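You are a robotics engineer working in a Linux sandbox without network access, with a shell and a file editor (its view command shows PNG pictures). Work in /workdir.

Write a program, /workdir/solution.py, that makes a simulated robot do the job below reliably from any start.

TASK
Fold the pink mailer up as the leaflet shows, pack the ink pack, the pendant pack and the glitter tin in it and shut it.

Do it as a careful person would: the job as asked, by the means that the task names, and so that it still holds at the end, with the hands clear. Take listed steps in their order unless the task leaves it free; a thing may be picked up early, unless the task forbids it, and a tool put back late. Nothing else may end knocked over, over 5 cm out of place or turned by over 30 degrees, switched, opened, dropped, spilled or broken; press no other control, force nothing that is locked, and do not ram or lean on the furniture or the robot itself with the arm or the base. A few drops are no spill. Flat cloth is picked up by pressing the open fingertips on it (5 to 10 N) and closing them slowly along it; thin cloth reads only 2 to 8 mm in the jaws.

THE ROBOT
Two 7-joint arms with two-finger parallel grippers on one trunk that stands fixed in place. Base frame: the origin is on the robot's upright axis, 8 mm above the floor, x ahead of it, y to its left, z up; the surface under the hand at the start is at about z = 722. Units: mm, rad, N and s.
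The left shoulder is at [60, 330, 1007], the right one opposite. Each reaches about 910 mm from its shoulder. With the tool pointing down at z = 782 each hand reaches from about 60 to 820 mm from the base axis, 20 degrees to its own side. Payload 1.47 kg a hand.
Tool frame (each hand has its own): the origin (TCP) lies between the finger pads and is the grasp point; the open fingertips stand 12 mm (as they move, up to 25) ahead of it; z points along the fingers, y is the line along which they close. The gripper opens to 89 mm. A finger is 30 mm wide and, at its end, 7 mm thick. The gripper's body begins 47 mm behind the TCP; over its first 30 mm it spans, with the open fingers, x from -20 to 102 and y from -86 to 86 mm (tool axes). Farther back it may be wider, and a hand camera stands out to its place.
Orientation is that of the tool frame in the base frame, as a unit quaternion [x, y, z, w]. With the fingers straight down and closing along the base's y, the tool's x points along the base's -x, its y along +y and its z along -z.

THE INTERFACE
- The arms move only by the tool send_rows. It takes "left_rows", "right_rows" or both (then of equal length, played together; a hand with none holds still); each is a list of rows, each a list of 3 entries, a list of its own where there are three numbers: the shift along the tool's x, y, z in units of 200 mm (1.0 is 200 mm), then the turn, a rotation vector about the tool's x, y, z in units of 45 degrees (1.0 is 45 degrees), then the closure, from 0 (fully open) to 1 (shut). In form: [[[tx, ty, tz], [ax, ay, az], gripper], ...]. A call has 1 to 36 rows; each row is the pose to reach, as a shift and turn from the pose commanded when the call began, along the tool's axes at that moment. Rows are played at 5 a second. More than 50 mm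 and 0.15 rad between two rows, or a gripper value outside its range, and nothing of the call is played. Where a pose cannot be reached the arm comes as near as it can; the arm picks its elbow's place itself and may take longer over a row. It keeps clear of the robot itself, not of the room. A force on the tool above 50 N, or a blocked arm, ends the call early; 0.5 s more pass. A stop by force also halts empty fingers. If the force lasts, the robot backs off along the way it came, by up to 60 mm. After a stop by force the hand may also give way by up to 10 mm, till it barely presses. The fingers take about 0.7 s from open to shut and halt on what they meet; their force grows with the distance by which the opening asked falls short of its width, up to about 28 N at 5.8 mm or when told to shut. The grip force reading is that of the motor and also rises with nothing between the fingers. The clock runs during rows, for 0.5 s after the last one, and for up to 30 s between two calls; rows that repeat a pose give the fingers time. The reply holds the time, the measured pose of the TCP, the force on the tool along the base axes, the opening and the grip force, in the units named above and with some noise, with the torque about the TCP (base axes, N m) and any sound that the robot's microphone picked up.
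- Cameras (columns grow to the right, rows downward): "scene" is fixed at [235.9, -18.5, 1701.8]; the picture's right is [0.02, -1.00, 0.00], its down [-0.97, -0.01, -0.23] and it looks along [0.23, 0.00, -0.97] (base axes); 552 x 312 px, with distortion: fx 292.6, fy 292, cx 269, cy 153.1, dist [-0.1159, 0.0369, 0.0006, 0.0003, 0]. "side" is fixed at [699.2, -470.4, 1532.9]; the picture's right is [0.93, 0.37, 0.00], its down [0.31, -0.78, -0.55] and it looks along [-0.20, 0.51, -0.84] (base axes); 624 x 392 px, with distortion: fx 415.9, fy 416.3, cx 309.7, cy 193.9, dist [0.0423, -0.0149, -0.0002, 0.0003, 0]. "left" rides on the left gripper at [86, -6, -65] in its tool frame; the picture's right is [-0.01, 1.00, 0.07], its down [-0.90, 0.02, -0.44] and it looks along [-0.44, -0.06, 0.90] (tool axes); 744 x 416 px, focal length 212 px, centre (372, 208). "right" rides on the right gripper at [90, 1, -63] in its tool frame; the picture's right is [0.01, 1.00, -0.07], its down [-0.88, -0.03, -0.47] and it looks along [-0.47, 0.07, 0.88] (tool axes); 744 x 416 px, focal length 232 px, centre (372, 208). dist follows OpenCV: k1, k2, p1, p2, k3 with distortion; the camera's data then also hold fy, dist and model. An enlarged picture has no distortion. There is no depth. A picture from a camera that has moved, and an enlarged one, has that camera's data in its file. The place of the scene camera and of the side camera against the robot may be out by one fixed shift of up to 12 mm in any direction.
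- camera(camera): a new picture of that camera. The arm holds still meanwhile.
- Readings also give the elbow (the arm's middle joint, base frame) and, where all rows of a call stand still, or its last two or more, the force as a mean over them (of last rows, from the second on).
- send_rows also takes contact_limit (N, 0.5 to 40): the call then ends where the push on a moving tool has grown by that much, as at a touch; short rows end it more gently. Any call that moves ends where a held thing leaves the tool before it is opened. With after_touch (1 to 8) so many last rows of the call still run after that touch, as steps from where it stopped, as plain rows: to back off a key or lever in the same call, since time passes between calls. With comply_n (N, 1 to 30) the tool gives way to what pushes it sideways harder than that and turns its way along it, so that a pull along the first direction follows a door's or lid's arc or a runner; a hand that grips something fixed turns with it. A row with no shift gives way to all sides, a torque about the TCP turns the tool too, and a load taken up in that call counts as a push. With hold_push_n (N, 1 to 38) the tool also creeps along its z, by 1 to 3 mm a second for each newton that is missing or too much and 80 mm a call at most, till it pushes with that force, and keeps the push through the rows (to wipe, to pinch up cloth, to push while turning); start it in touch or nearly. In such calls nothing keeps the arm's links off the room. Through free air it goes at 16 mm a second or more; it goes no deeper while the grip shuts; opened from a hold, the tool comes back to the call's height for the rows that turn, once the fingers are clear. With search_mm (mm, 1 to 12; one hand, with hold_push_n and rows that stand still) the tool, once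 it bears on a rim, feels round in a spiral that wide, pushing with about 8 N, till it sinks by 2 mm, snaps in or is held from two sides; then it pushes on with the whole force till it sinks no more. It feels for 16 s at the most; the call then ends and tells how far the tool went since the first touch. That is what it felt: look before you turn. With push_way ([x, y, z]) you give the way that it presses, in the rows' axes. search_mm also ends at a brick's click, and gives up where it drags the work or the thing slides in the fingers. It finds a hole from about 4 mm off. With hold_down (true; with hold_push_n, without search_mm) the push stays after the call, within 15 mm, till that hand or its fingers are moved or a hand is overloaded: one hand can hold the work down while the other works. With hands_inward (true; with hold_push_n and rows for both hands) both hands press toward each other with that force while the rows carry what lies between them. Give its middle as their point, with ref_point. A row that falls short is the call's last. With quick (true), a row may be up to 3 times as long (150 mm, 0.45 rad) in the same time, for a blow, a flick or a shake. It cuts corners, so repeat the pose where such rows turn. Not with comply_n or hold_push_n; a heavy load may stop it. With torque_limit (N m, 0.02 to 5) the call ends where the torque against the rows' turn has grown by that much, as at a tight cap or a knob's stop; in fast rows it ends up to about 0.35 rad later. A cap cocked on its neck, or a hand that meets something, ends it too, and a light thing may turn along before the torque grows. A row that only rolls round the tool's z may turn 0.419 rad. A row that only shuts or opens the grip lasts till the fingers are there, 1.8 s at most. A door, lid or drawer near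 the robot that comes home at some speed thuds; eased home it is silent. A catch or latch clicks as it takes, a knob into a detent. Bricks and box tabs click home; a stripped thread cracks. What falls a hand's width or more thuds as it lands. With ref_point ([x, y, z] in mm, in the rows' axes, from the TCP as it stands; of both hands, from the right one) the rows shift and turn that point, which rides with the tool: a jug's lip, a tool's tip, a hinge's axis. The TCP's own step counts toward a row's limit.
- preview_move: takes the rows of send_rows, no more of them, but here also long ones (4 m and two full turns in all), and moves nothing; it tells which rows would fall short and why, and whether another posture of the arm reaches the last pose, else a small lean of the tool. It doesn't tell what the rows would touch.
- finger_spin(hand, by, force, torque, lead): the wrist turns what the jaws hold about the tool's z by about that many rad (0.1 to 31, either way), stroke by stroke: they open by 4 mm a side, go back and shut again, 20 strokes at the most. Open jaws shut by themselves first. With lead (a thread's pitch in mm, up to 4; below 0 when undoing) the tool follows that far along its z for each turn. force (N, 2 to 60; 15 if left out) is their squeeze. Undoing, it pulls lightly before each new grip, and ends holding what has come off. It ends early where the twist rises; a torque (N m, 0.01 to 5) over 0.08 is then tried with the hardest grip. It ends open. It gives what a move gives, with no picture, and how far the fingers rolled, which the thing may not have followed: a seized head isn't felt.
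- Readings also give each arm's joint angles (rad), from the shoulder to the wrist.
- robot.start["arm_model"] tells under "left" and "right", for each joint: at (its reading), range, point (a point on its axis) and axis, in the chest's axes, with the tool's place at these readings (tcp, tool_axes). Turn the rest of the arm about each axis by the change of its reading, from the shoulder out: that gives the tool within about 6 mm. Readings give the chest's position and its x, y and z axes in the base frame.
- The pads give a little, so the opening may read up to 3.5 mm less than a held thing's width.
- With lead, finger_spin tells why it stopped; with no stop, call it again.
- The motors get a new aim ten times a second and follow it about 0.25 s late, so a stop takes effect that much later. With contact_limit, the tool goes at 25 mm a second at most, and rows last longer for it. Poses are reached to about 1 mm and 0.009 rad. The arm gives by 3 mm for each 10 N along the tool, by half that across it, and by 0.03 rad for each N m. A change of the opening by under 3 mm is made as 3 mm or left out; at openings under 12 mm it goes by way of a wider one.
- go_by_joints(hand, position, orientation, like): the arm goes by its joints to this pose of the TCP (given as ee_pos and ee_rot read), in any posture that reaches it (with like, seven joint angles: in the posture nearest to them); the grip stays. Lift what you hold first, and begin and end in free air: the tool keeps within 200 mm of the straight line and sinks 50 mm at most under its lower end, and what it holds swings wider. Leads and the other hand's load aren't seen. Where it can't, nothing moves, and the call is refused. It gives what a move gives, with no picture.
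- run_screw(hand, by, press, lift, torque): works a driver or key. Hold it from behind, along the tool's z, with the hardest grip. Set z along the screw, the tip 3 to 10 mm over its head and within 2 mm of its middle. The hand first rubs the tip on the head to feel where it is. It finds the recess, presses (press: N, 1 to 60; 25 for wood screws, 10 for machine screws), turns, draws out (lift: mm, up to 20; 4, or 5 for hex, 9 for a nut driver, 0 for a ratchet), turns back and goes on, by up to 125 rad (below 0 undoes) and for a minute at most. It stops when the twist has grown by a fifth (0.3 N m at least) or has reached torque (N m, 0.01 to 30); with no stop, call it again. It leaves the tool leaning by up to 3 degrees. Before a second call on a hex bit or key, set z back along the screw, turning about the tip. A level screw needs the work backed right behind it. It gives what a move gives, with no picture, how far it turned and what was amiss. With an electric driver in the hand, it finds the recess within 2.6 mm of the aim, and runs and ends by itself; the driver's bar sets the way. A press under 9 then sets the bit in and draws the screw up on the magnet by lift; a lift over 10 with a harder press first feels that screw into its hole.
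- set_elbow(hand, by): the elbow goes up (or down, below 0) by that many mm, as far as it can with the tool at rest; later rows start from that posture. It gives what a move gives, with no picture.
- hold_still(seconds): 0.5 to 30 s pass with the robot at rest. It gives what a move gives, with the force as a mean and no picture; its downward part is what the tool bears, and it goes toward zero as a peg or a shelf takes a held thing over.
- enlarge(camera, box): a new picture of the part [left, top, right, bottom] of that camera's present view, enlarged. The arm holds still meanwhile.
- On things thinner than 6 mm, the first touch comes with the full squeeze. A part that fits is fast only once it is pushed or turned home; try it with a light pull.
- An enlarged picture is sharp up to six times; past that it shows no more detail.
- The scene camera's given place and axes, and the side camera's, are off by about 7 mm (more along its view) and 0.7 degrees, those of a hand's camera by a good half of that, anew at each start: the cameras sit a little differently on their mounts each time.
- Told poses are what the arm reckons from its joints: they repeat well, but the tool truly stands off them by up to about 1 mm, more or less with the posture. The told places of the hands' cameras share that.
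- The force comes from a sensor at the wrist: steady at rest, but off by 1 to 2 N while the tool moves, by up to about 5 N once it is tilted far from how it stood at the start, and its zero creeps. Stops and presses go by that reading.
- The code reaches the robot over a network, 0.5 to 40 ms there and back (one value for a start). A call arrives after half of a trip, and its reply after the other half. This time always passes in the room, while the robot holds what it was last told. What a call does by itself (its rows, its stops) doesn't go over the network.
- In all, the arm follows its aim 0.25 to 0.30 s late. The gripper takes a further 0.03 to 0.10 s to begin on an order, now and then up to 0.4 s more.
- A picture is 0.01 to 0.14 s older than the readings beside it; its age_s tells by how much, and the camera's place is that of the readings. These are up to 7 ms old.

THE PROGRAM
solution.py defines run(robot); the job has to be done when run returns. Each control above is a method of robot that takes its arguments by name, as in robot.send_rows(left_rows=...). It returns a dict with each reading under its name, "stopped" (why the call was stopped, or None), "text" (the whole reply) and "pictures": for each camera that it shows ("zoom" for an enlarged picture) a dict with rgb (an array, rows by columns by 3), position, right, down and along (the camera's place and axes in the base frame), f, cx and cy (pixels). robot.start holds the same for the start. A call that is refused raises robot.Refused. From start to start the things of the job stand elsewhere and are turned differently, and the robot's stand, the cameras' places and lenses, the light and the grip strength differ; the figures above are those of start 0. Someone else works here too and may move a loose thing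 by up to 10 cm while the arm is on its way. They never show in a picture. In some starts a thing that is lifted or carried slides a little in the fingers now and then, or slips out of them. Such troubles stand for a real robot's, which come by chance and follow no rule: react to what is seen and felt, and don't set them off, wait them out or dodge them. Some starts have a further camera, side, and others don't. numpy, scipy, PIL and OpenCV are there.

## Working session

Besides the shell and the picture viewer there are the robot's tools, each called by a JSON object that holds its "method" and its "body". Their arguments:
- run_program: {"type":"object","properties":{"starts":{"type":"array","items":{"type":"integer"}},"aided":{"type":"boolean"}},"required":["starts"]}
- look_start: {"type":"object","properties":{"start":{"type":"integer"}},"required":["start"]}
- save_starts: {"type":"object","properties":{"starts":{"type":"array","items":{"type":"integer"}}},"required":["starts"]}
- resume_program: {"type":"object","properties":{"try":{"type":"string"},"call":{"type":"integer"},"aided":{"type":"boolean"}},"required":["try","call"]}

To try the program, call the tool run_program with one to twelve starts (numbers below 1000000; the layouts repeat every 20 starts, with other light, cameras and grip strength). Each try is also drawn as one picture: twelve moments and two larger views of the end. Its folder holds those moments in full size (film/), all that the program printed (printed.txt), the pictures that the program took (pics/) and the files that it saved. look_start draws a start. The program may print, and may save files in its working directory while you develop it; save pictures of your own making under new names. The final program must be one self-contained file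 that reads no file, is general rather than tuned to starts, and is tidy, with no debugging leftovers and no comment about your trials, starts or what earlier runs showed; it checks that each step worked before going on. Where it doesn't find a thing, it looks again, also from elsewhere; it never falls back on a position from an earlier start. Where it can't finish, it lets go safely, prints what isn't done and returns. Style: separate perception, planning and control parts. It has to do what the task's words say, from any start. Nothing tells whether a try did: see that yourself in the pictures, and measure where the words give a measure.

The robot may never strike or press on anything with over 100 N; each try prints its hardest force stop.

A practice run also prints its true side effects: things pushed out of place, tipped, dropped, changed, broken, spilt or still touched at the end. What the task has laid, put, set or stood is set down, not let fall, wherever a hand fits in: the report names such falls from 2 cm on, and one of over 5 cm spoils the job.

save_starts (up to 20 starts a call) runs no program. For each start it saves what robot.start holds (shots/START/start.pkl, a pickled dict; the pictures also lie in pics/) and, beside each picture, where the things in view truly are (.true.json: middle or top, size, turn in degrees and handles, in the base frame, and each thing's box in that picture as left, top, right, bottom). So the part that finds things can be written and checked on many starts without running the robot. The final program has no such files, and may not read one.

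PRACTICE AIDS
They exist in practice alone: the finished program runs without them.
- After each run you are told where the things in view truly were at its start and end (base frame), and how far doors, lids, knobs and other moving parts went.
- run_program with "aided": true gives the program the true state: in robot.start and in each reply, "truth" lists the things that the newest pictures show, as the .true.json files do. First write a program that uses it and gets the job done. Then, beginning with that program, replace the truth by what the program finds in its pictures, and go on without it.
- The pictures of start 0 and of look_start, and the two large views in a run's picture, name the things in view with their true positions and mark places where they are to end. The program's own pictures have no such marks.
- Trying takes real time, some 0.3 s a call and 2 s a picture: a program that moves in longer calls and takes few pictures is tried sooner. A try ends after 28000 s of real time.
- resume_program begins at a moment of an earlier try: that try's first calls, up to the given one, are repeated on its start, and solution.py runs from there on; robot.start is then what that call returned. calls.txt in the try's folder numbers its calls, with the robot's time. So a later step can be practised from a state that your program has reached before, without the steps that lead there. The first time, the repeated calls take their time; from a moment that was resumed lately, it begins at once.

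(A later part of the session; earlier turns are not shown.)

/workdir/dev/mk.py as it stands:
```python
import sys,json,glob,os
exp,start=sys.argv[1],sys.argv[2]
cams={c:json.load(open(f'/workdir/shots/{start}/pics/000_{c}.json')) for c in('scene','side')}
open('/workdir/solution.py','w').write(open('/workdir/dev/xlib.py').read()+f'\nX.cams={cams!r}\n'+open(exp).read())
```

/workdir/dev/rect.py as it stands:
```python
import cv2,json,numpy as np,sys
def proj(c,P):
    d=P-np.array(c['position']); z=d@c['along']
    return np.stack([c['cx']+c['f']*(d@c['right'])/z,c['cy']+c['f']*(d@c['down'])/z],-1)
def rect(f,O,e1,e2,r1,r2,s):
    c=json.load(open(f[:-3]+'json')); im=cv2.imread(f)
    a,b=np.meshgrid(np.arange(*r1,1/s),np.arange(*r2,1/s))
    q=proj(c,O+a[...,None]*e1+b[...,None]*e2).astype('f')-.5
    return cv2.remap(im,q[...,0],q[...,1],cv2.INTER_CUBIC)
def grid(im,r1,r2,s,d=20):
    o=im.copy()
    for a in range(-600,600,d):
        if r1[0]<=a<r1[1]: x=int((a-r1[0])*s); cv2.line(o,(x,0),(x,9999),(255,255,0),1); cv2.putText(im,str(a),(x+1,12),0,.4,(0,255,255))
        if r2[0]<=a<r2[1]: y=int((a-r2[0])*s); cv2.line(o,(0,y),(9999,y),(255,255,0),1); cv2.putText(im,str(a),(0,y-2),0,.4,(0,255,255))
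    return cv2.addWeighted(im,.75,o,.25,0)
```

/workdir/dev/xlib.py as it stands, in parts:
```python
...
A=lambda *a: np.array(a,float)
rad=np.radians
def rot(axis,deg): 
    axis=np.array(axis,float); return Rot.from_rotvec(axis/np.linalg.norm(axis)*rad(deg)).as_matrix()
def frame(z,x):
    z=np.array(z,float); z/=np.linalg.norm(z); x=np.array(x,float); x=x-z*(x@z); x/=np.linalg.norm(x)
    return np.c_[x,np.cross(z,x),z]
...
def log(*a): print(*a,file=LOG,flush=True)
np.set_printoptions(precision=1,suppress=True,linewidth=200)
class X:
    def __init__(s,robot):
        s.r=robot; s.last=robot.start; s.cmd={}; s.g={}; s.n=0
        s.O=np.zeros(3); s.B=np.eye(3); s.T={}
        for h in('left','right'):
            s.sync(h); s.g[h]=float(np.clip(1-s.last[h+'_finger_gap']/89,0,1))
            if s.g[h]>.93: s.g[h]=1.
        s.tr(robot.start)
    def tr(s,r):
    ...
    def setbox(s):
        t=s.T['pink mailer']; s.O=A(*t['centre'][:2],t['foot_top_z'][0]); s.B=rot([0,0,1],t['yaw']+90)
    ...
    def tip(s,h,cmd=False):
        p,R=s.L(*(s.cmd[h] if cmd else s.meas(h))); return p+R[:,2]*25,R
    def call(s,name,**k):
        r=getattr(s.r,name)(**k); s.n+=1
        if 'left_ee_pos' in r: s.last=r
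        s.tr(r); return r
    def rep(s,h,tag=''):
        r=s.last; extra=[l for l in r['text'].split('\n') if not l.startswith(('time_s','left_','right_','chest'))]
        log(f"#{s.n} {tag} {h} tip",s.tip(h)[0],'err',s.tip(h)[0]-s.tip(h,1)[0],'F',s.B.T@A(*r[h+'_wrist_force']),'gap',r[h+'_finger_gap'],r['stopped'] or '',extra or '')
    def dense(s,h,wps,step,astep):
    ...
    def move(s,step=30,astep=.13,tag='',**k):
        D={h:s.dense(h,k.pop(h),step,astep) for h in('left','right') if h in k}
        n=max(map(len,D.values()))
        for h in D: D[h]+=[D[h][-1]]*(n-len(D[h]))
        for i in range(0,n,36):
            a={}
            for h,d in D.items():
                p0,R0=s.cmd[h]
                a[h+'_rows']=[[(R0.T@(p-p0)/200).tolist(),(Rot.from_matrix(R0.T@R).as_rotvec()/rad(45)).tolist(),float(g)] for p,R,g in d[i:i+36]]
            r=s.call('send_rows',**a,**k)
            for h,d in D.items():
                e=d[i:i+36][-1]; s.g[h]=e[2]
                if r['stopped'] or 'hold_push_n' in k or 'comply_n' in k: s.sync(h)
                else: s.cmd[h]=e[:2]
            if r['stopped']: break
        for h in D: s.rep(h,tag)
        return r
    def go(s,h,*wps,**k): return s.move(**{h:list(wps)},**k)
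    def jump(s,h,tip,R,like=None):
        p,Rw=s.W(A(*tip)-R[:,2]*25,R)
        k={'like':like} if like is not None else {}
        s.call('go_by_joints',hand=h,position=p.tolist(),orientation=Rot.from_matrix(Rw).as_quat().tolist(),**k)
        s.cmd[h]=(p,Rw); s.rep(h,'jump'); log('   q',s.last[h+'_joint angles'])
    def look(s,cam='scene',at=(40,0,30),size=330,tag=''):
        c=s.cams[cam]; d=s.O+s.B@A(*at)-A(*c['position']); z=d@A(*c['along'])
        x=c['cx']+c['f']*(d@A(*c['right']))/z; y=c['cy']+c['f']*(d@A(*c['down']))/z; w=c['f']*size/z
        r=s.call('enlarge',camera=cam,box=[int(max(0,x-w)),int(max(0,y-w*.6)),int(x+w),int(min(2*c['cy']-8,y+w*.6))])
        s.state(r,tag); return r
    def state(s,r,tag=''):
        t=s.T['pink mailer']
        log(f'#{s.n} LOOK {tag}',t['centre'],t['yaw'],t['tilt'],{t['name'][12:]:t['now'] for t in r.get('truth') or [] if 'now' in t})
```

View /workdir/v/a.png

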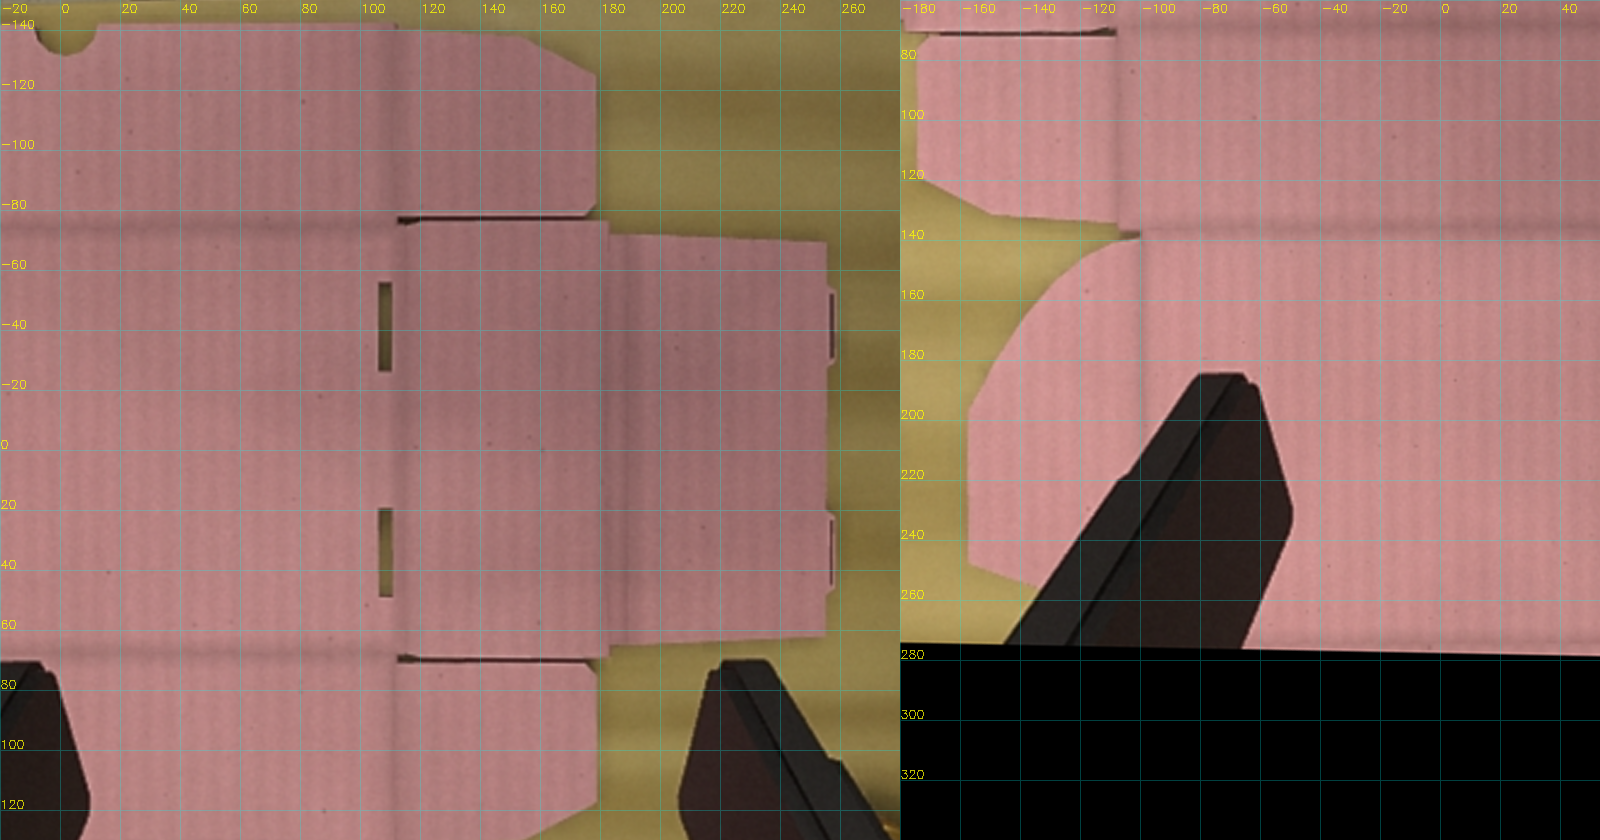

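View /workdir/v/b.png

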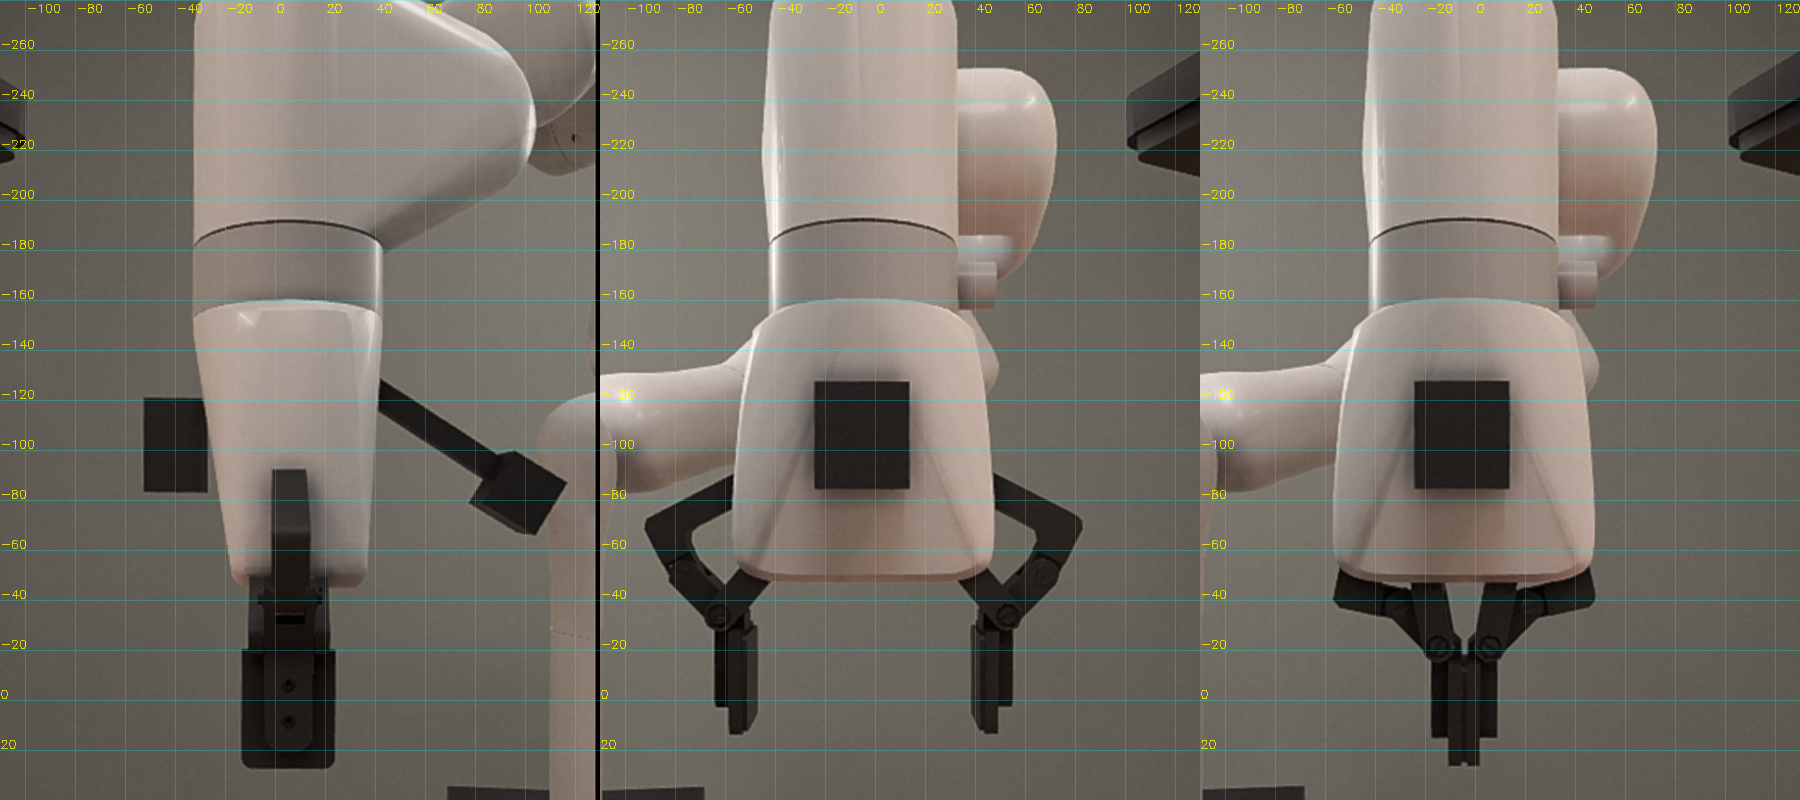

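```bash
cd /workdir
python3 - <<'E'
s=open('dev/xlib.py').read()
s=s.replace("if r['stopped'] or 'hold_push_n' in k","if r['stopped'] or 'out of reach' in r['text'] or 'hold_push_n' in k")
s=s.replace("'left_','right_','chest')","'left_','right_','chest','left joints allow','right joints allow')")
s+='''
    def touch(s,h,to,lim=3,tag='touch'):
        return s.go(h,(to,),step=2,contact_limit=lim,tag=tag)
    def F(s,h): return s.B.T@A(*s.last[h+'_wrist_force'])
def DN(deg): return frame([0,0,-1],[np.cos(rad(deg)),np.sin(rad(deg)),0])
'''
open('dev/xlib.py','w').write(s)
E
cat > dev/e2.py <<'E'
def run(robot):
    x=X(robot); x.setbox()
    x.jump('left',[30,70,200],DN(80))
    x.jump('right',[-100,-70,200],DN(-90),like=[1.15,-.3,-.6,2.0,-.2,1.3,2.4])
    x.go('left',([30,70,15],None,1))
    x.touch('left',[30,70,-5]); z=x.tip('left')[0][2]
    x.go('left',([30,70,z-5],))
    # open pad face on the edge of the front wall
    R=rot([0,1,0],-3)@DN(-90)
    def pad(u,w,R=R):
        y=R[:,1]*np.sign(R[0,1])
        return A(u,-60,w)+y*44.5+R[:,2]*13
    x.go('right',(pad(-144,12),R,0))
    x.touch('right',pad(-144,-8),2); z0=x.tip('right')[0][2]-pad(-144,0)[2]; log('z0',z0)
    for dz in(.3,.6): x.go('right',(pad(-144,z0+dz),))
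    x.touch('right',pad(-130,z0+.6),3); u0=x.tip('right')[0][0]-pad(0,0)[0]; log('u0',u0)
    r=-71.4-u0-.5
    for a in(0,3,6,10,15,20,25,30,35,40,45):
        x.go('right',(pad(-71.4-r*np.cos(rad(a))-1.5*np.sin(rad(a)),z0+.6+r*np.sin(rad(a))),),step=3,tag=f'a{a}')
        if a in(20,45): x.look('side',(-40,0,30),200)
    x.go('right',(pad(-150,48),),step=5)
    x.look('side',(-40,0,30),200,'released')
    x.call('hold_still',seconds=10)
    x.look('side',(-40,0,30),200,'later')
E
python3 dev/mk.py dev/e2.py 1
cat > dev/show.py <<'E'
import cv2,numpy as np,glob,sys
d=sorted(glob.glob('/workdir/runs/*'))[-1]
print(d); 
try: print(open(d+'/log.txt').read()[-int(sys.argv[2]) if len(sys.argv)>2 else -9000:])
except OSError: pass
f=sorted(glob.glob(d+'/pics/*zoom.png')); n=int(sys.argv[1]) if len(sys.argv)>1 else 3
if f:
    ims=[cv2.resize(cv2.imread(i),(480,300),interpolation=cv2.INTER_AREA) for i in f]; ims+=[ims[0]*0]*(-len(ims)%n)
    cv2.imwrite('/workdir/v/a.png',np.vstack([np.hstack(ims[i:i+n]) for i in range(0,len(ims),n)]))
E
```

```text
(no output)
```

{"method": "run_program", "body": {"starts": [1], "aided": true}}

```text
start 1: the program ran to its end; ended at 46 s after 27 calls; force stops 0; side effects: gift mailer is still touched; picture: runs/004_start1/film.png
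truly, at the start (base frame, mm): pink mailer middle [401.0, -6.0, 729.0], turned -96.0 degrees; ink pack middle [584.0, -274.0, 737.0], turned 99.0 degrees; pink mailer inside top [405.0, -6.0, 731.0], turned -96.0 degrees; pendant pack middle [732.0, 191.0, 736.0], turned 12.0 degrees; glitter tin middle [573.0, 238.0, 736.0], turned -98.0 degrees; pink mailer right back ear middle [489.0, -159.0, 729.0], turned to 0.0 degrees (shut 90.0, open 0.0); pink mailer right outer wall middle [385.0, -153.0, 729.0], turned to 0.0 degrees (shut 90.0, open 0.0); pink mailer right wall top middle [381.0, -190.0, 729.0], turned to 0.0 degrees (shut 90.0, open 0.0); pink mailer right inner wall middle [377.0, -226.0, 729.0], turned to 0.0 degrees (shut 90.0, open 0.0); pink mailer left wall top middle [420.0, 178.0, 729.0], turned to 0.0 degrees (shut 90.0, open 0.0); pink mailer left outer wall middle [417.0, 141.0, 729.0], turned to 0.0 degrees (shut 90.0, open 0.0); pink mailer left inner wall middle [424.0, 214.0, 729.0], turned to 0.0 degrees (shut 90.0, open 0.0); pink mailer left back ear middle [520.0, 124.0, 729.0], turned to 0.0 degrees (shut 90.0, open 0.0); pink mailer back wall middle [506.0, -17.0, 729.0], turned to -0.0 degrees (shut 90.0, open 0.0); pink mailer right front ear middle [282.0, -136.0, 729.0], turned to -0.0 degrees (shut 90.0, open 0.0); pink mailer right lid wing middle [597.0, -156.0, 729.0], turned to 0.0 degrees (shut 90.0, open 0.0)
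truly, at the end (base frame, mm): pink mailer middle [401.0, -6.0, 729.0], turned -96.0 degrees; ink pack middle [584.0, -274.0, 737.0], turned 99.0 degrees; pink mailer inside top [405.0, -7.0, 731.0], turned -96.0 degrees; pendant pack middle [732.0, 191.0, 736.0], turned 12.0 degrees; glitter tin middle [573.0, 238.0, 736.0], turned -98.0 degrees; pink mailer left outer wall middle [417.0, 141.0, 729.0], turned to -0.0 degrees (shut 90.0, open 0.0); pink mailer front wall middle [296.0, 5.0, 730.0], turned to 0.0 degrees (shut 90.0, open 0.0); pink mailer right front ear middle [282.0, -137.0, 730.0], turned to -0.0 degrees (shut 90.0, open 0.0); pink mailer left back ear middle [520.0, 124.0, 730.0], turned to 0.0 degrees (shut 90.0, open 0.0); pink mailer back wall middle [506.0, -17.0, 729.0], turned to -0.0 degrees (shut 90.0, open 0.0); pink mailer left wall top middle [421.0, 178.0, 729.0], turned to -0.0 degrees (shut 90.0, open 0.0); pink mailer right outer wall middle [385.0, -153.0, 729.0], turned to -0.0 degrees (shut 90.0, open 0.0); pink mailer left front ear middle [313.0, 147.0, 730.0], turned to 0.0 degrees (shut 90.0, open 0.0); pink mailer left inner wall middle [425.0, 214.0, 729.0], turned to 0.0 degrees (shut 90.0, open 0.0); pink mailer right wall top middle [381.0, -190.0, 729.0], turned to 0.0 degrees (shut 90.0, open 0.0); pink mailer left lid wing middle [625.0, 98.0, 730.0], turned to 0.0 degrees (shut 90.0, open 0.0)
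truly, parts that move: pink mailer right back ear turns from 90 (shut) to 0 (open) degrees: 0 at the start, 0 to 0 on the way, 0 at the end; pink mailer right outer wall turns from 90 (shut) to 0 (open) degrees: 0 at the start, 0 to 0 on the way, -0 at the end; pink mailer right wall top turns from 90 (shut) to 0 (open) degrees: 0 at the start, 0 to 0 on the way, 0 at the end; pink mailer right inner wall turns from 90 (shut) to 0 (open) degrees: 0 at the start, 0 to 0 on the way, 0 at the end; pink mailer left wall top turns from 90 (shut) to 0 (open) degrees: 0 at the start, 0 to 0 on the way, -0 at the end; pink mailer left outer wall turns from 90 (shut) to 0 (open) degrees: 0 at the start, 0 to 0 on the way, -0 at the end; pink mailer left inner wall turns from 90 (shut) to 0 (open) degrees: 0 at the start, 0 to 0 on the way, 0 at the end; pink mailer left back ear turns from 90 (shut) to 0 (open) degrees: 0 at the start, 0 to 0 on the way, 0 at the end
```

```bash
cd /workdir; python3 dev/show.py 2
```

```text
/workdir/runs/004_start1
#1 jump left tip [ 30.2  69.7 199.8] err [ 0.2 -0.3 -0.2] F [0.2 0.  0. ] gap 88.9  
   q [-1.218, -1.133, 1.297, 1.988, 1.059, 1.627, 1.155]
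#2 jump right tip [-99.6 -69.5 200. ] err [0.4 0.5 0. ] F [ 0.2 -0.1  0. ] gap 88.9  
   q [0.983, -0.382, -0.126, 2.457, -0.054, 1.061, 2.566]
#3  left tip [29.8 70.7 14.5] err [-0.2  0.7 -0.5] F [-0.1 -0.  -0.1] gap 0.0  
#4 touch left tip [30.1 70.4  3.2] err [0. 0. 0.] F [0.1 0.1 0.3] gap 0.0 stopped in row 8 (left hand): the force on the tool changed by as much as was asked; the commanded pose now lies on the row's line, as far along as the tool got ["stopped in row 8 (left hand): the force on the tool changed by as much as was asked; the commanded pose now lies on the row's line, as far along as the tool got"]
#5  left tip [30.5 70.1  3. ] err [0.5 0.1 4.8] F [-2.3  1.   9.7] gap 0.0  
#6  right tip [-98.8 -59.4   1.1] err [ 0.1  0.6 -0.2] F [0.1 0.3 0.3] gap 88.9  
#7 touch right tip [-99.3 -59.1 -10.4] err [0. 0. 0.] F [ 0.  -0.2  1. ] gap 88.9 stopped in row 8 (right hand): the force on the tool changed by as much as was asked; the commanded pose now lies on the row's line, as far along as the tool got ["stopped in row 8 (right hand): the force on the tool changed by as much as was asked; the commanded pose now lies on the row's line, as far along as the tool got"]
z0 0.28567370263753844
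#8  right tip [-99.2 -59.  -10.5] err [-0.3  1.  -0.4] F [-2.6  1.1  0.5] gap 88.9  
#9  right tip [-99.2 -59.  -10.5] err [-0.3  1.  -0.7] F [-2.5  1.2  0.5] gap 88.9  
#10 touch right tip [-99.2 -59.6 -10. ] err [0. 0. 0.] F [0.1 0.1 0. ] gap 88.9 stopped in row 2 (right hand): the force on the tool changed by as much as was asked; the commanded pose now lies on the row's line, as far along as the tool got ["stopped in row 2 (right hand): the force on the tool changed by as much as was asked; the commanded pose now lies on the row's line, as far along as the tool got"]
u0 -144.36524716139178
#11 a0 right tip [-98.9 -60.8 -10. ] err [-0.1 -0.8 -0.2] F [ 0.  -0.1  0. ] gap 88.9  
#12 a3 right tip [-98.8 -60.5  -5.8] err [-0.1 -0.5  0.2] F [0.  0.  0.1] gap 88.9  
#13 a6 right tip [-98.7 -60.5  -2.2] err [-0.2 -0.5  0. ] F [0.  0.  0.1] gap 88.9  
#14 a10 right tip [-97.4 -60.    3.6] err [ 0.5 -0.   0.8] F [0.2 0.1 0.2] gap 88.9  
#15 a15 right tip [-96.4 -60.9   9. ] err [ 0.3 -0.9  0. ] F [0.1 0.  0.2] gap 88.9  
#16 a20 right tip [-95.2 -60.8  15.4] err [-0.3 -0.8  0.4] F [-0.2  0.1 -0.1] gap 88.9  
#17 LOOK  [401.0, -6.0, 729.0] -96.0 0 {'front wall': 0.0, 'left outer wall': 0.0, 'right front ear': 0.0, 'left back ear': 0.0, 'back wall': -0.0, 'left wall top': -0.0, 'right outer wall': -0.0, 'left front ear': 0.0, 'left inner wall': -0.0, 'right wall top': -0.0, 'left lid wing': 0.0}
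#18 a25 right tip [-92.9 -60.3  21.3] err [-0.3 -0.3  0.5] F [ 0.1 -0.1  0.1] gap 88.9  
#19 a30 right tip [-90.2 -60.5  26.7] err [-0.4 -0.5  0.3] F [ 0.1 -0.1  0. ] gap 88.9  
#20 a35 right tip [-86.5 -60.   31.8] err [0. 0. 0.] F [ 0.  -0.3  0. ] gap 88.9  
#21 a40 right tip [-82.4 -60.7  37.7] err [ 0.4 -0.7  0.9] F [-0.1  0.1  0.1] gap 88.9  
#22 a45 right tip [-78.7 -60.5  41.6] err [-0.2 -0.5  0.2] F [-0.2  0.2  0. ] gap 88.9  
#23 LOOK  [401.0, -6.0, 729.0] -96.0 0 {'left outer wall': -0.0, 'front wall': 0.0, 'left back ear': 0.0, 'back wall': -0.0, 'right front ear': -0.0, 'left wall top': -0.0, 'right outer wall': -0.0, 'left front ear': 0.0, 'left inner wall': 0.0, 'right wall top': -0.0, 'right inner wall': 0.0}
#24  right tip [-105.   -61.1   37.1] err [-0.1 -1.1 -0.2] F [-0.   0.1  0.1] gap 88.9  
#25 LOOK released [401.0, -6.0, 729.0] -96.0 0 {'left outer wall': -0.0, 'front wall': 0.0, 'right front ear': -0.0, 'left back ear': 0.0, 'back wall': -0.0, 'left wall top': -0.0, 'right outer wall': -0.0, 'left front ear': 0.0, 'left inner wall': 0.0, 'right wall top': -0.0, 'left lid wing': 0.0}
#27 LOOK later [401.0, -6.0, 729.0] -96.0 0 {'left outer wall': -0.0, 'front wall': 0.0, 'right front ear': -0.0, 'left back ear': 0.0, 'back wall': -0.0, 'left wall top': -0.0, 'right outer wall': -0.0, 'left front ear': 0.0, 'left inner wall': 0.0, 'right wall top': 0.0, 'left lid wing': 0.0}
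```

View /workdir/v/a.png

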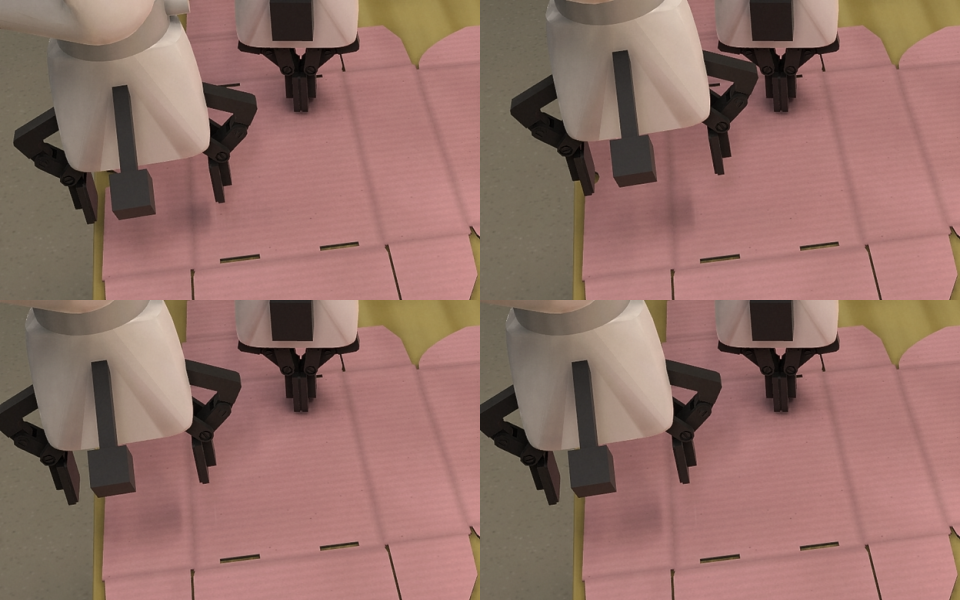

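```bash
cd /workdir; python3 - <<'E'
s=open('dev/xlib.py').read()
s=s.replace("'left joints allow',","'stopped in','left joints allow',")
s=s.replace("""log(f"#{s.n} {tag} {h} tip",s.tip(h)[0],'err',s.tip(h)[0]-s.tip(h,1)[0],'F',s.B.T@A(*r[h+'_wrist_force']),'gap',r[h+'_finger_gap'],r['stopped'] or '',extra or '')""",
"""st=(r['stopped'] or ''); st='T' if 'as much as was asked' in st else st[:110]
        e=s.tip(h)[0]-s.tip(h,1)[0]
        if tag or extra or len(st)>1 or abs(e).max()>8: log(f"#{s.n} {tag} {h[0]}",f1(s.tip(h)[0]),*(['e',f1(e)] if abs(e).max()>1.3 else []),'F',f1(s.F(h)),*(['gap',r[h+'_finger_gap']] if .5<r[h+'_finger_gap']<88 else []),st,' '.join(extra)[:160])""")
s=s.replace("class X:","f1=lambda v: ','.join('%.1f'%a for a in v)\nsh=lambda n: ''.join(w[0] for w in n.split()).upper()\nclass X:")
s=s.replace("{t['name'][12:]:t['now'] for t in r.get('truth') or [] if 'now' in t})","*sorted(f\"{sh(t['name'][12:])}={t['now']:.0f}\" for t in r.get('truth') or [] if abs(t.get('now',0))>.5))")
s=s.replace("s.rep(h,'jump'); log('   q',s.last[h+'_joint angles'])","s.rep(h); log('   q',h,f1(s.last[h+'_joint angles']))")
open('dev/xlib.py','w').write(s)
E
cat > dev/e2.py <<'E'
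def run(robot):
    x=X(robot); x.setbox()
    x.jump('left',[30,70,200],DN(80))
    x.jump('right',[-100,-70,200],DN(-90),like=[1.15,-.3,-.6,2.0,-.2,1.3,2.4])
    x.go('left',([30,70,15],None,1))
    x.touch('left',[30,70,-5]); z=x.tip('left')[0][2]
    x.go('left',([30,70,z-9],),step=3,tag='hold')
    def lift(R,g,off,angs,name):
        P=lambda u,w: A(u,-60,w)+off
        x.go('right',(P(-144,30),R,g),(P(-144,8),R,g))
        x.touch('right',P(-144,-8),2,''); z0=x.tip('right')[0][2]-off[2]
        x.go('right',(P(-144,z0+1.2),))
        x.touch('right',P(-130,z0+.8),7,''); u0=x.tip('right')[0][0]-off[0]; log(name,'z0',z0,'u0',u0,x.tip('right')[0][2]-off[2])
        r=-71.4-u0-1.2
        for a in angs:
            x.go('right',(P(-71.4-r*np.cos(rad(a))-1.5*np.sin(rad(a)),z0+.3+r*np.sin(rad(a))),),step=3,tag=f'a{a}')
        x.look('side',(-40,0,30),200)
        x.go('right',(x.tip('right')[0]-A(40,0,0),),step=5)
        x.look('side',(-40,0,30),200,'released')
    lift(DN(-90),1,A(-6,0,0),(0,4,8),'outer')
    lift(DN(-135),1,A(-14,0,0),(0,4,8),'corner')
    R=rot([0,1,0],-3)@DN(-90); off=R[:,1]*np.sign(R[0,1])*44.5+R[:,2]*13
    lift(R,0,off,(0,3,6,10,15,20,25,30,35,40,45),'pad')
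    x.call('hold_still',seconds=10)
    x.look('side',(-40,0,30),200,'later')
    R=rot([0,1,0],-40)@DN(-90)
    x.go('right',([-160,-60,80],),([-170,-60,80],R,1),([-170,-60,7],R,1))
    for top in(70,90,110,130):
        for a in range(30,top+1,20):
            rr=50; t=8
            x.go('right',([-71.4-rr*np.cos(rad(a))-t*np.sin(rad(a)),-60,1.5+rr*np.sin(rad(a))-t*np.cos(rad(a))],),step=6,tag=f'a{a}')
        x.look('side',(-40,0,30),200,f'top{top}')
        x.go('right',([-110,-60,45],),([-160,-60,12],),step=10)
        x.look('side',(-40,0,30),200,'released')
    x.call('hold_still',seconds=20)
    x.look('side',(-40,0,30),200,'later')
E
python3 dev/mk.py dev/e2.py 1
```

```text
(no output)
```

{"method": "run_program", "body": {"starts": [1], "aided": true}}

```text
start 1: the program crashed; ended at 19 s after 8 calls; force stops 0; side effects: gift mailer is still touched; picture: runs/005_start1/film.png
truly, at the start (base frame, mm): pink mailer middle [401.0, -6.0, 729.0], turned -96.0 degrees; ink pack middle [584.0, -274.0, 737.0], turned 99.0 degrees; pink mailer inside top [405.0, -6.0, 731.0], turned -96.0 degrees; pendant pack middle [732.0, 191.0, 736.0], turned 12.0 degrees; glitter tin middle [573.0, 238.0, 736.0], turned -98.0 degrees; pink mailer right back ear middle [489.0, -159.0, 729.0], turned to 0.0 degrees (shut 90.0, open 0.0); pink mailer right outer wall middle [385.0, -153.0, 729.0], turned to 0.0 degrees (shut 90.0, open 0.0); pink mailer right wall top middle [381.0, -190.0, 729.0], turned to 0.0 degrees (shut 90.0, open 0.0); pink mailer right inner wall middle [377.0, -226.0, 729.0], turned to 0.0 degrees (shut 90.0, open 0.0); pink mailer left wall top middle [420.0, 178.0, 729.0], turned to 0.0 degrees (shut 90.0,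 open 0.0); pink mailer left outer wall middle [417.0, 141.0, 729.0], turned to 0.0 degrees (shut 90.0, open 0.0); pink mailer left inner wall middle [424.0, 214.0, 729.0], turned to 0.0 degrees (shut 90.0, open 0.0); pink mailer left back ear middle [520.0, 124.0, 729.0], turned to 0.0 degrees (shut 90.0, open 0.0); pink mailer back wall middle [506.0, -17.0, 729.0], turned to -0.0 degrees (shut 90.0, open 0.0); pink mailer right front ear middle [282.0, -136.0, 729.0], turned to -0.0 degrees (shut 90.0, open 0.0); pink mailer right lid wing middle [597.0, -156.0, 729.0], turned to 0.0 degrees (shut 90.0, open 0.0)
truly, at the end (base frame, mm): pink mailer middle [401.0, -6.0, 729.0], turned -96.0 degrees; ink pack middle [584.0, -274.0, 737.0], turned 99.0 degrees; pink mailer inside top [405.0, -6.0, 731.0], turned -96.0 degrees; pendant pack middle [732.0, 191.0, 736.0], turned 12.0 degrees; glitter tin middle [573.0, 238.0, 736.0], turned -98.0 degrees; pink mailer left outer wall middle [417.0, 141.0, 729.0], turned to 0.0 degrees (shut 90.0, open 0.0); pink mailer left back ear middle [520.0, 124.0, 730.0], turned to 0.0 degrees (shut 90.0, open 0.0); pink mailer back wall middle [506.0, -17.0, 729.0], turned to 0.0 degrees (shut 90.0, open 0.0); pink mailer left wall top middle [421.0, 178.0, 730.0], turned to -0.0 degrees (shut 90.0, open 0.0); pink mailer front wall middle [296.0, 5.0, 730.0], turned to 0.0 degrees (shut 90.0, open 0.0); pink mailer left front ear middle [312.0, 147.0, 730.0], turned to 0.0 degrees (shut 90.0, open 0.0); pink mailer left inner wall middle [425.0, 214.0, 730.0], turned to -0.0 degrees (shut 90.0, open 0.0); pink mailer right front ear middle [282.0, -136.0, 730.0], turned to 0.0 degrees (shut 90.0, open 0.0); pink mailer left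 lid wing middle [625.0, 98.0, 730.0], turned to 0.0 degrees (shut 90.0, open 0.0); pink mailer lid middle [609.0, -28.0, 729.0], turned to -0.0 degrees (shut 90.0, open 0.0); pink mailer right outer wall middle [385.0, -153.0, 730.0], turned to 0.0 degrees (shut 90.0, open 0.0)
truly, parts that move: pink mailer right back ear turns from 90 (shut) to 0 (open) degrees: 0 at the start, 0 to 0 on the way, 0 at the end; pink mailer right outer wall turns from 90 (shut) to 0 (open) degrees: 0 at the start, 0 to 0 on the way, 0 at the end; pink mailer right wall top turns from 90 (shut) to 0 (open) degrees: 0 at the start, 0 to 0 on the way, 0 at the end; pink mailer right inner wall turns from 90 (shut) to 0 (open) degrees: 0 at the start, 0 to 0 on the way, 0 at the end; pink mailer left wall top turns from 90 (shut) to 0 (open) degrees: 0 at the start, 0 to 0 on the way, -0 at the end; pink mailer left outer wall turns from 90 (shut) to 0 (open) degrees: 0 at the start, 0 to 0 on the way, 0 at the end; pink mailer left inner wall turns from 90 (shut) to 0 (open) degrees: 0 at the start, 0 to 0 on the way, -0 at the end; pink mailer left back ear turns from 90 (shut) to 0 (open) degrees: 0 at the start, 0 to 0 on the way, 0 at the end
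Traceback (most recent call last):
  File "solution.py", line 112, in run
    lift(DN(-90),1,A(-6,0,0),(0,4,8),'outer')
    ~~~~^^^^^^^^^^^^^^^^^^^^^^^^^^^^^^^^^^^^^
  File "solution.py", line 103, in lift
    x.touch('right',P(-144,-8),2,''); z0=x.tip('right')[0][2]-off[2]
    ~~~~~~~^^^^^^^^^^^^^^^^^^^^^^^^^
  File "solution.py", line 88, in touch
    return s.go(h,(to,),step=2,contact_limit=lim,tag=tag)
           ~~~~^^^^^^^^^^^^^^^^^^^^^^^^^^^^^^^^^^^^^^^^^^
  File "solution.py", line 72, in go
    def go(s,h,*wps,**k): return s.move(**{h:list(wps)},**k)
                                 ~~~~~~^^^^^^^^^^^^^^^^^^^^^
  File "solution.py", line 64, in move
    r=s.call('send_rows',**a,**k)
  File "solution.py", line 34, in call
    r=getattr(s.r,name)(**k); s.n+=1
Refused: row 1 steps farther than a row can; nothing moved
```

```bash
cd /workdir; python3 dev/show.py 4
```

```text
/workdir/runs/005_start1
   q left -1.2,-1.1,1.3,2.0,1.1,1.6,1.2
   q right 1.0,-0.4,-0.1,2.5,-0.1,1.1,2.6
#4 touch l 30.1,70.4,3.2 F 0.1,0.1,0.3 T 
#5 hold l 30.3,70.2,2.9 e 0.3,0.2,8.7 F -5.7,1.8,17.6  
#6  r -125.4,-64.5,115.1 F 0.0,0.0,0.2 gap 29.1  right hand out of reach, approached as far as the arm can: row 4 (row 4: the arm would meet the other arm; short by 30.0 mm and 0.0 rad)
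```

```bash
cd /workdir; sed -i "s/x.jump('left',\[30,70,200\],DN(80))/x.jump('left',[30,70,200],DN(80),like=[1.15,-.3,-.6,2.0,-.2,1.3,2.4])/" dev/e2.py; python3 - <<'E'
s=open('dev/xlib.py').read()
s=s.replace("            if r['stopped']: break\n","            if r['stopped'] or 'out of reach' in r['text']: break\n")
open('dev/xlib.py','w').write(s)
s=open('dev/mk.py').read()
s=s.replace("+open(exp).read())","+open(exp).read()+'''\n_run=run\ndef run(robot):\n    try: _run(robot)\n    except Exception:\n        import traceback; log(traceback.format_exc()[-500:])\n''')")
open('dev/mk.py','w').write(s)
E
python3 dev/mk.py dev/e2.py 1; grep -c like= solution.py
```

```text
3
```

{"method": "run_program", "body": {"starts": [1], "aided": true}}

```text
start 1: the program ran to its end; ended at 130 s after 78 calls; force stops 0; side effects: the hand isn't clear of gift mailer; picture: runs/006_start1/film.png
truly, at the start (base frame, mm): pink mailer middle [401.0, -6.0, 729.0], turned -96.0 degrees; ink pack middle [584.0, -274.0, 737.0], turned 99.0 degrees; pink mailer inside top [405.0, -6.0, 731.0], turned -96.0 degrees; pendant pack middle [732.0, 191.0, 736.0], turned 12.0 degrees; glitter tin middle [573.0, 238.0, 736.0], turned -98.0 degrees; pink mailer right back ear middle [489.0, -159.0, 729.0], turned to 0.0 degrees (shut 90.0, open 0.0); pink mailer right outer wall middle [385.0, -153.0, 729.0], turned to 0.0 degrees (shut 90.0, open 0.0); pink mailer right wall top middle [381.0, -190.0, 729.0], turned to 0.0 degrees (shut 90.0, open 0.0); pink mailer right inner wall middle [377.0, -226.0, 729.0], turned to 0.0 degrees (shut 90.0, open 0.0); pink mailer left wall top middle [420.0, 178.0, 729.0], turned to 0.0 degrees (shut 90.0, open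 0.0); pink mailer left outer wall middle [417.0, 141.0, 729.0], turned to 0.0 degrees (shut 90.0, open 0.0); pink mailer left inner wall middle [424.0, 214.0, 729.0], turned to 0.0 degrees (shut 90.0, open 0.0); pink mailer left back ear middle [520.0, 124.0, 729.0], turned to 0.0 degrees (shut 90.0, open 0.0); pink mailer back wall middle [506.0, -17.0, 729.0], turned to -0.0 degrees (shut 90.0, open 0.0); pink mailer right front ear middle [282.0, -136.0, 729.0], turned to -0.0 degrees (shut 90.0, open 0.0); pink mailer right lid wing middle [597.0, -156.0, 729.0], turned to 0.0 degrees (shut 90.0, open 0.0)
truly, at the end (base frame, mm): pink mailer middle [412.0, -8.0, 729.0], turned -95.0 degrees; ink pack middle [584.0, -274.0, 737.0], turned 99.0 degrees; pink mailer inside top [416.0, -8.0, 731.0], turned -95.0 degrees; pendant pack middle [732.0, 191.0, 736.0], turned 12.0 degrees; glitter tin middle [573.0, 238.0, 736.0], turned -98.0 degrees; pink mailer left outer wall middle [426.0, 139.0, 730.0], turned to 0.0 degrees (shut 90.0, open 0.0); pink mailer front wall middle [307.0, 2.0, 729.0], turned to -0.0 degrees (shut 90.0, open 0.0); pink mailer back wall middle [517.0, -17.0, 729.0], turned to -0.0 degrees (shut 90.0, open 0.0); pink mailer left back ear middle [529.0, 125.0, 730.0], turned to 0.0 degrees (shut 90.0, open 0.0); pink mailer right front ear middle [295.0, -140.0, 730.0], turned to 0.0 degrees (shut 90.0, open 0.0); pink mailer left wall top middle [429.0, 177.0, 730.0], turned to -0.0 degrees (shut 90.0, open 0.0); pink mailer left front ear middle [322.0, 144.0, 730.0], turned to 0.0 degrees (shut 90.0, open 0.0); pink mailer left inner wall middle [433.0, 213.0, 730.0], turned to -0.0 degrees (shut 90.0, open 0.0); pink mailer left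 lid wing middle [634.0, 100.0, 730.0], turned to 0.0 degrees (shut 90.0, open 0.0); pink mailer lid middle [621.0, -27.0, 729.0], turned to 0.0 degrees (shut 90.0, open 0.0); pink mailer right outer wall middle [398.0, -154.0, 729.0], turned to -0.0 degrees (shut 90.0, open 0.0)
truly, parts that move: pink mailer right back ear turns from 90 (shut) to 0 (open) degrees: 0 at the start, 0 to 0 on the way, 0 at the end; pink mailer right outer wall turns from 90 (shut) to 0 (open) degrees: 0 at the start, 0 to 0 on the way, -0 at the end; pink mailer right wall top turns from 90 (shut) to 0 (open) degrees: 0 at the start, 0 to 0 on the way, 0 at the end; pink mailer right inner wall turns from 90 (shut) to 0 (open) degrees: 0 at the start, 0 to 0 on the way, -0 at the end; pink mailer left wall top turns from 90 (shut) to 0 (open) degrees: 0 at the start, 0 to 0 on the way, -0 at the end; pink mailer left outer wall turns from 90 (shut) to 0 (open) degrees: 0 at the start, 0 to 0 on the way, 0 at the end; pink mailer left inner wall turns from 90 (shut) to 0 (open) degrees: 0 at the start, 0 to 0 on the way, -0 at the end; pink mailer left back ear turns from 90 (shut) to 0 (open) degrees: 0 at the start, 0 to 0 on the way, 0 at the end
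```

```bash
cd /workdir; python3 dev/show.py 4
```

```text
/workdir/runs/006_start1
   q left 0.7,-0.0,-0.1,2.1,-0.0,1.1,1.9
   q right 1.0,-0.4,-0.1,2.5,-0.1,1.1,2.6
#4 touch l 29.9,69.9,2.2 F -0.2,0.2,0.4 T 
#5 hold l 30.9,69.2,2.0 e 0.9,-0.8,8.8 F -6.7,3.0,18.5  
outer z0 -0.6000000000000263 u0 -136.1272580644122 2.1000500042503845
#10 a0 r -142.2,-59.6,1.2 e -1.3,0.4,1.5 F -1.9,-1.0,8.9  
#11 a4 r -142.4,-60.7,2.2 e -1.6,-0.7,-1.9 F -0.3,0.9,1.7  
#12 a8 r -140.9,-60.6,6.6 e -0.4,-0.6,-1.9 F -0.2,-0.2,0.1  
#13 LOOK  [402.0, -7.0, 730.0] -96.0 0
#15 LOOK released [402.0, -7.0, 730.0] -96.0 0
corner z0 -0.49994995250492735 u0 -130.4018238903585 5.004749507264705e-05
#20 a0 r -142.7,-59.9,0.1 F -0.0,0.1,0.0  
#21 a4 r -142.9,-59.7,3.8 F -0.1,0.1,-0.1  
#22 a8 r -143.1,-59.6,7.7 F -0.3,-0.0,0.0  
#23 LOOK  [412.0, -7.0, 730.0] -95.0 0
#25 LOOK released [412.0, -7.0, 730.0] -95.0 0
pad z0 0.18572057945946696 u0 -129.5549285819603 1.5857205794594442
#30 a0 r -83.5,-59.8,-9.9 F -0.2,-0.0,-0.2  
#31 a3 r -83.8,-59.6,-7.0 F -0.2,-0.1,-0.1  
#32 a6 r -83.8,-59.6,-4.0 F -0.2,0.2,-0.3  
#33 a10 r -82.9,-59.5,-0.6 F -0.2,0.2,-0.1  
#34 a15 r -82.3,-59.5,4.7 F -0.2,0.2,-0.5  
#35 a20 r -81.0,-59.7,10.0 F -0.2,0.1,-0.2  
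#36 a25 r -78.8,-59.5,14.4 F -0.0,0.1,-0.4  
#37 a30 r -76.1,-59.5,18.1 F 0.0,0.0,0.0  
#38 a35 r -74.1,-59.5,22.8 F -0.1,0.2,0.0  
#39 a40 r -71.0,-59.8,26.7 F -0.3,0.2,0.0  
#40 a45 r -67.8,-59.9,30.4 F -0.2,0.3,-0.2  
#41 LOOK  [412.0, -7.0, 729.0] -95.0 0
#43 LOOK released [412.0, -7.0, 729.0] -95.0 0
#45 LOOK later [412.0, -7.0, 729.0] -95.0 0
#46  r -164.6,-58.8,81.3 F 0.0,0.5,0.0 gap 17.7  right hand out of reach, approached as far as the arm can: row 7 (row 7: joint 1, 2 at its end (1 is at the shoulder); short by 7.0 mm and 0.14 rad)
#47 a30 r -119.0,-59.3,19.3 F 0.2,0.5,0.2  
#48 a50 r -110.1,-60.0,34.0 F -0.1,0.6,0.0  
#49 a70 r -96.3,-59.6,46.0 F 0.2,0.6,0.3  
#50 LOOK top70 [412.0, -8.0, 730.0] -95.0 0
#52 LOOK released [412.0, -8.0, 730.0] -95.0 0
#53 a30 r -118.9,-59.5,19.7 F 0.1,0.5,0.1  
#54 a50 r -109.7,-60.2,34.4 F -0.1,0.5,0.2  
#55 a70 r -96.4,-59.5,45.6 F 0.0,0.5,0.0  
#56 a90 r -79.8,-59.7,50.7 F 0.0,0.7,0.1  
#57 LOOK top90 [412.0, -8.0, 730.0] -95.0 0
#59 LOOK released [412.0, -8.0, 730.0] -95.0 0
#60 a30 r -119.0,-59.4,19.1 F 0.0,0.6,0.1  
#61 a50 r -110.0,-60.1,34.6 F 0.2,0.5,0.1  
#62 a70 r -96.6,-59.7,45.6 F -0.1,0.4,0.1  
#63 a90 r -79.4,-59.7,51.0 F 0.4,0.4,0.2  
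#64 a110 r -62.0,-59.7,50.9 F -0.0,0.4,0.3  
#65 LOOK top110 [412.0, -8.0, 730.0] -95.0 0
#67 LOOK released [412.0, -8.0, 730.0] -95.0 0
#68 a30 r -119.5,-59.4,19.3 F 0.2,0.4,0.1  
#69 a50 r -110.2,-59.7,34.4 F -0.0,0.4,0.0  
#70 a70 r -95.8,-59.7,45.3 F 0.2,0.5,0.1  
#71 a90 r -79.4,-59.8,51.4 F -0.0,0.3,0.1  
#72 a110 r -62.1,-59.7,50.5 F -0.0,0.4,0.3  
#73 a130 r -45.9,-59.7,44.9 F -0.3,0.4,0.4  
#74 LOOK top130 [412.0, -8.0, 729.0] -95.0 0
#76 LOOK released [412.0, -8.0, 729.0] -95.0 0
#78 LOOK later [412.0, -8.0, 729.0] -95.0 0
```

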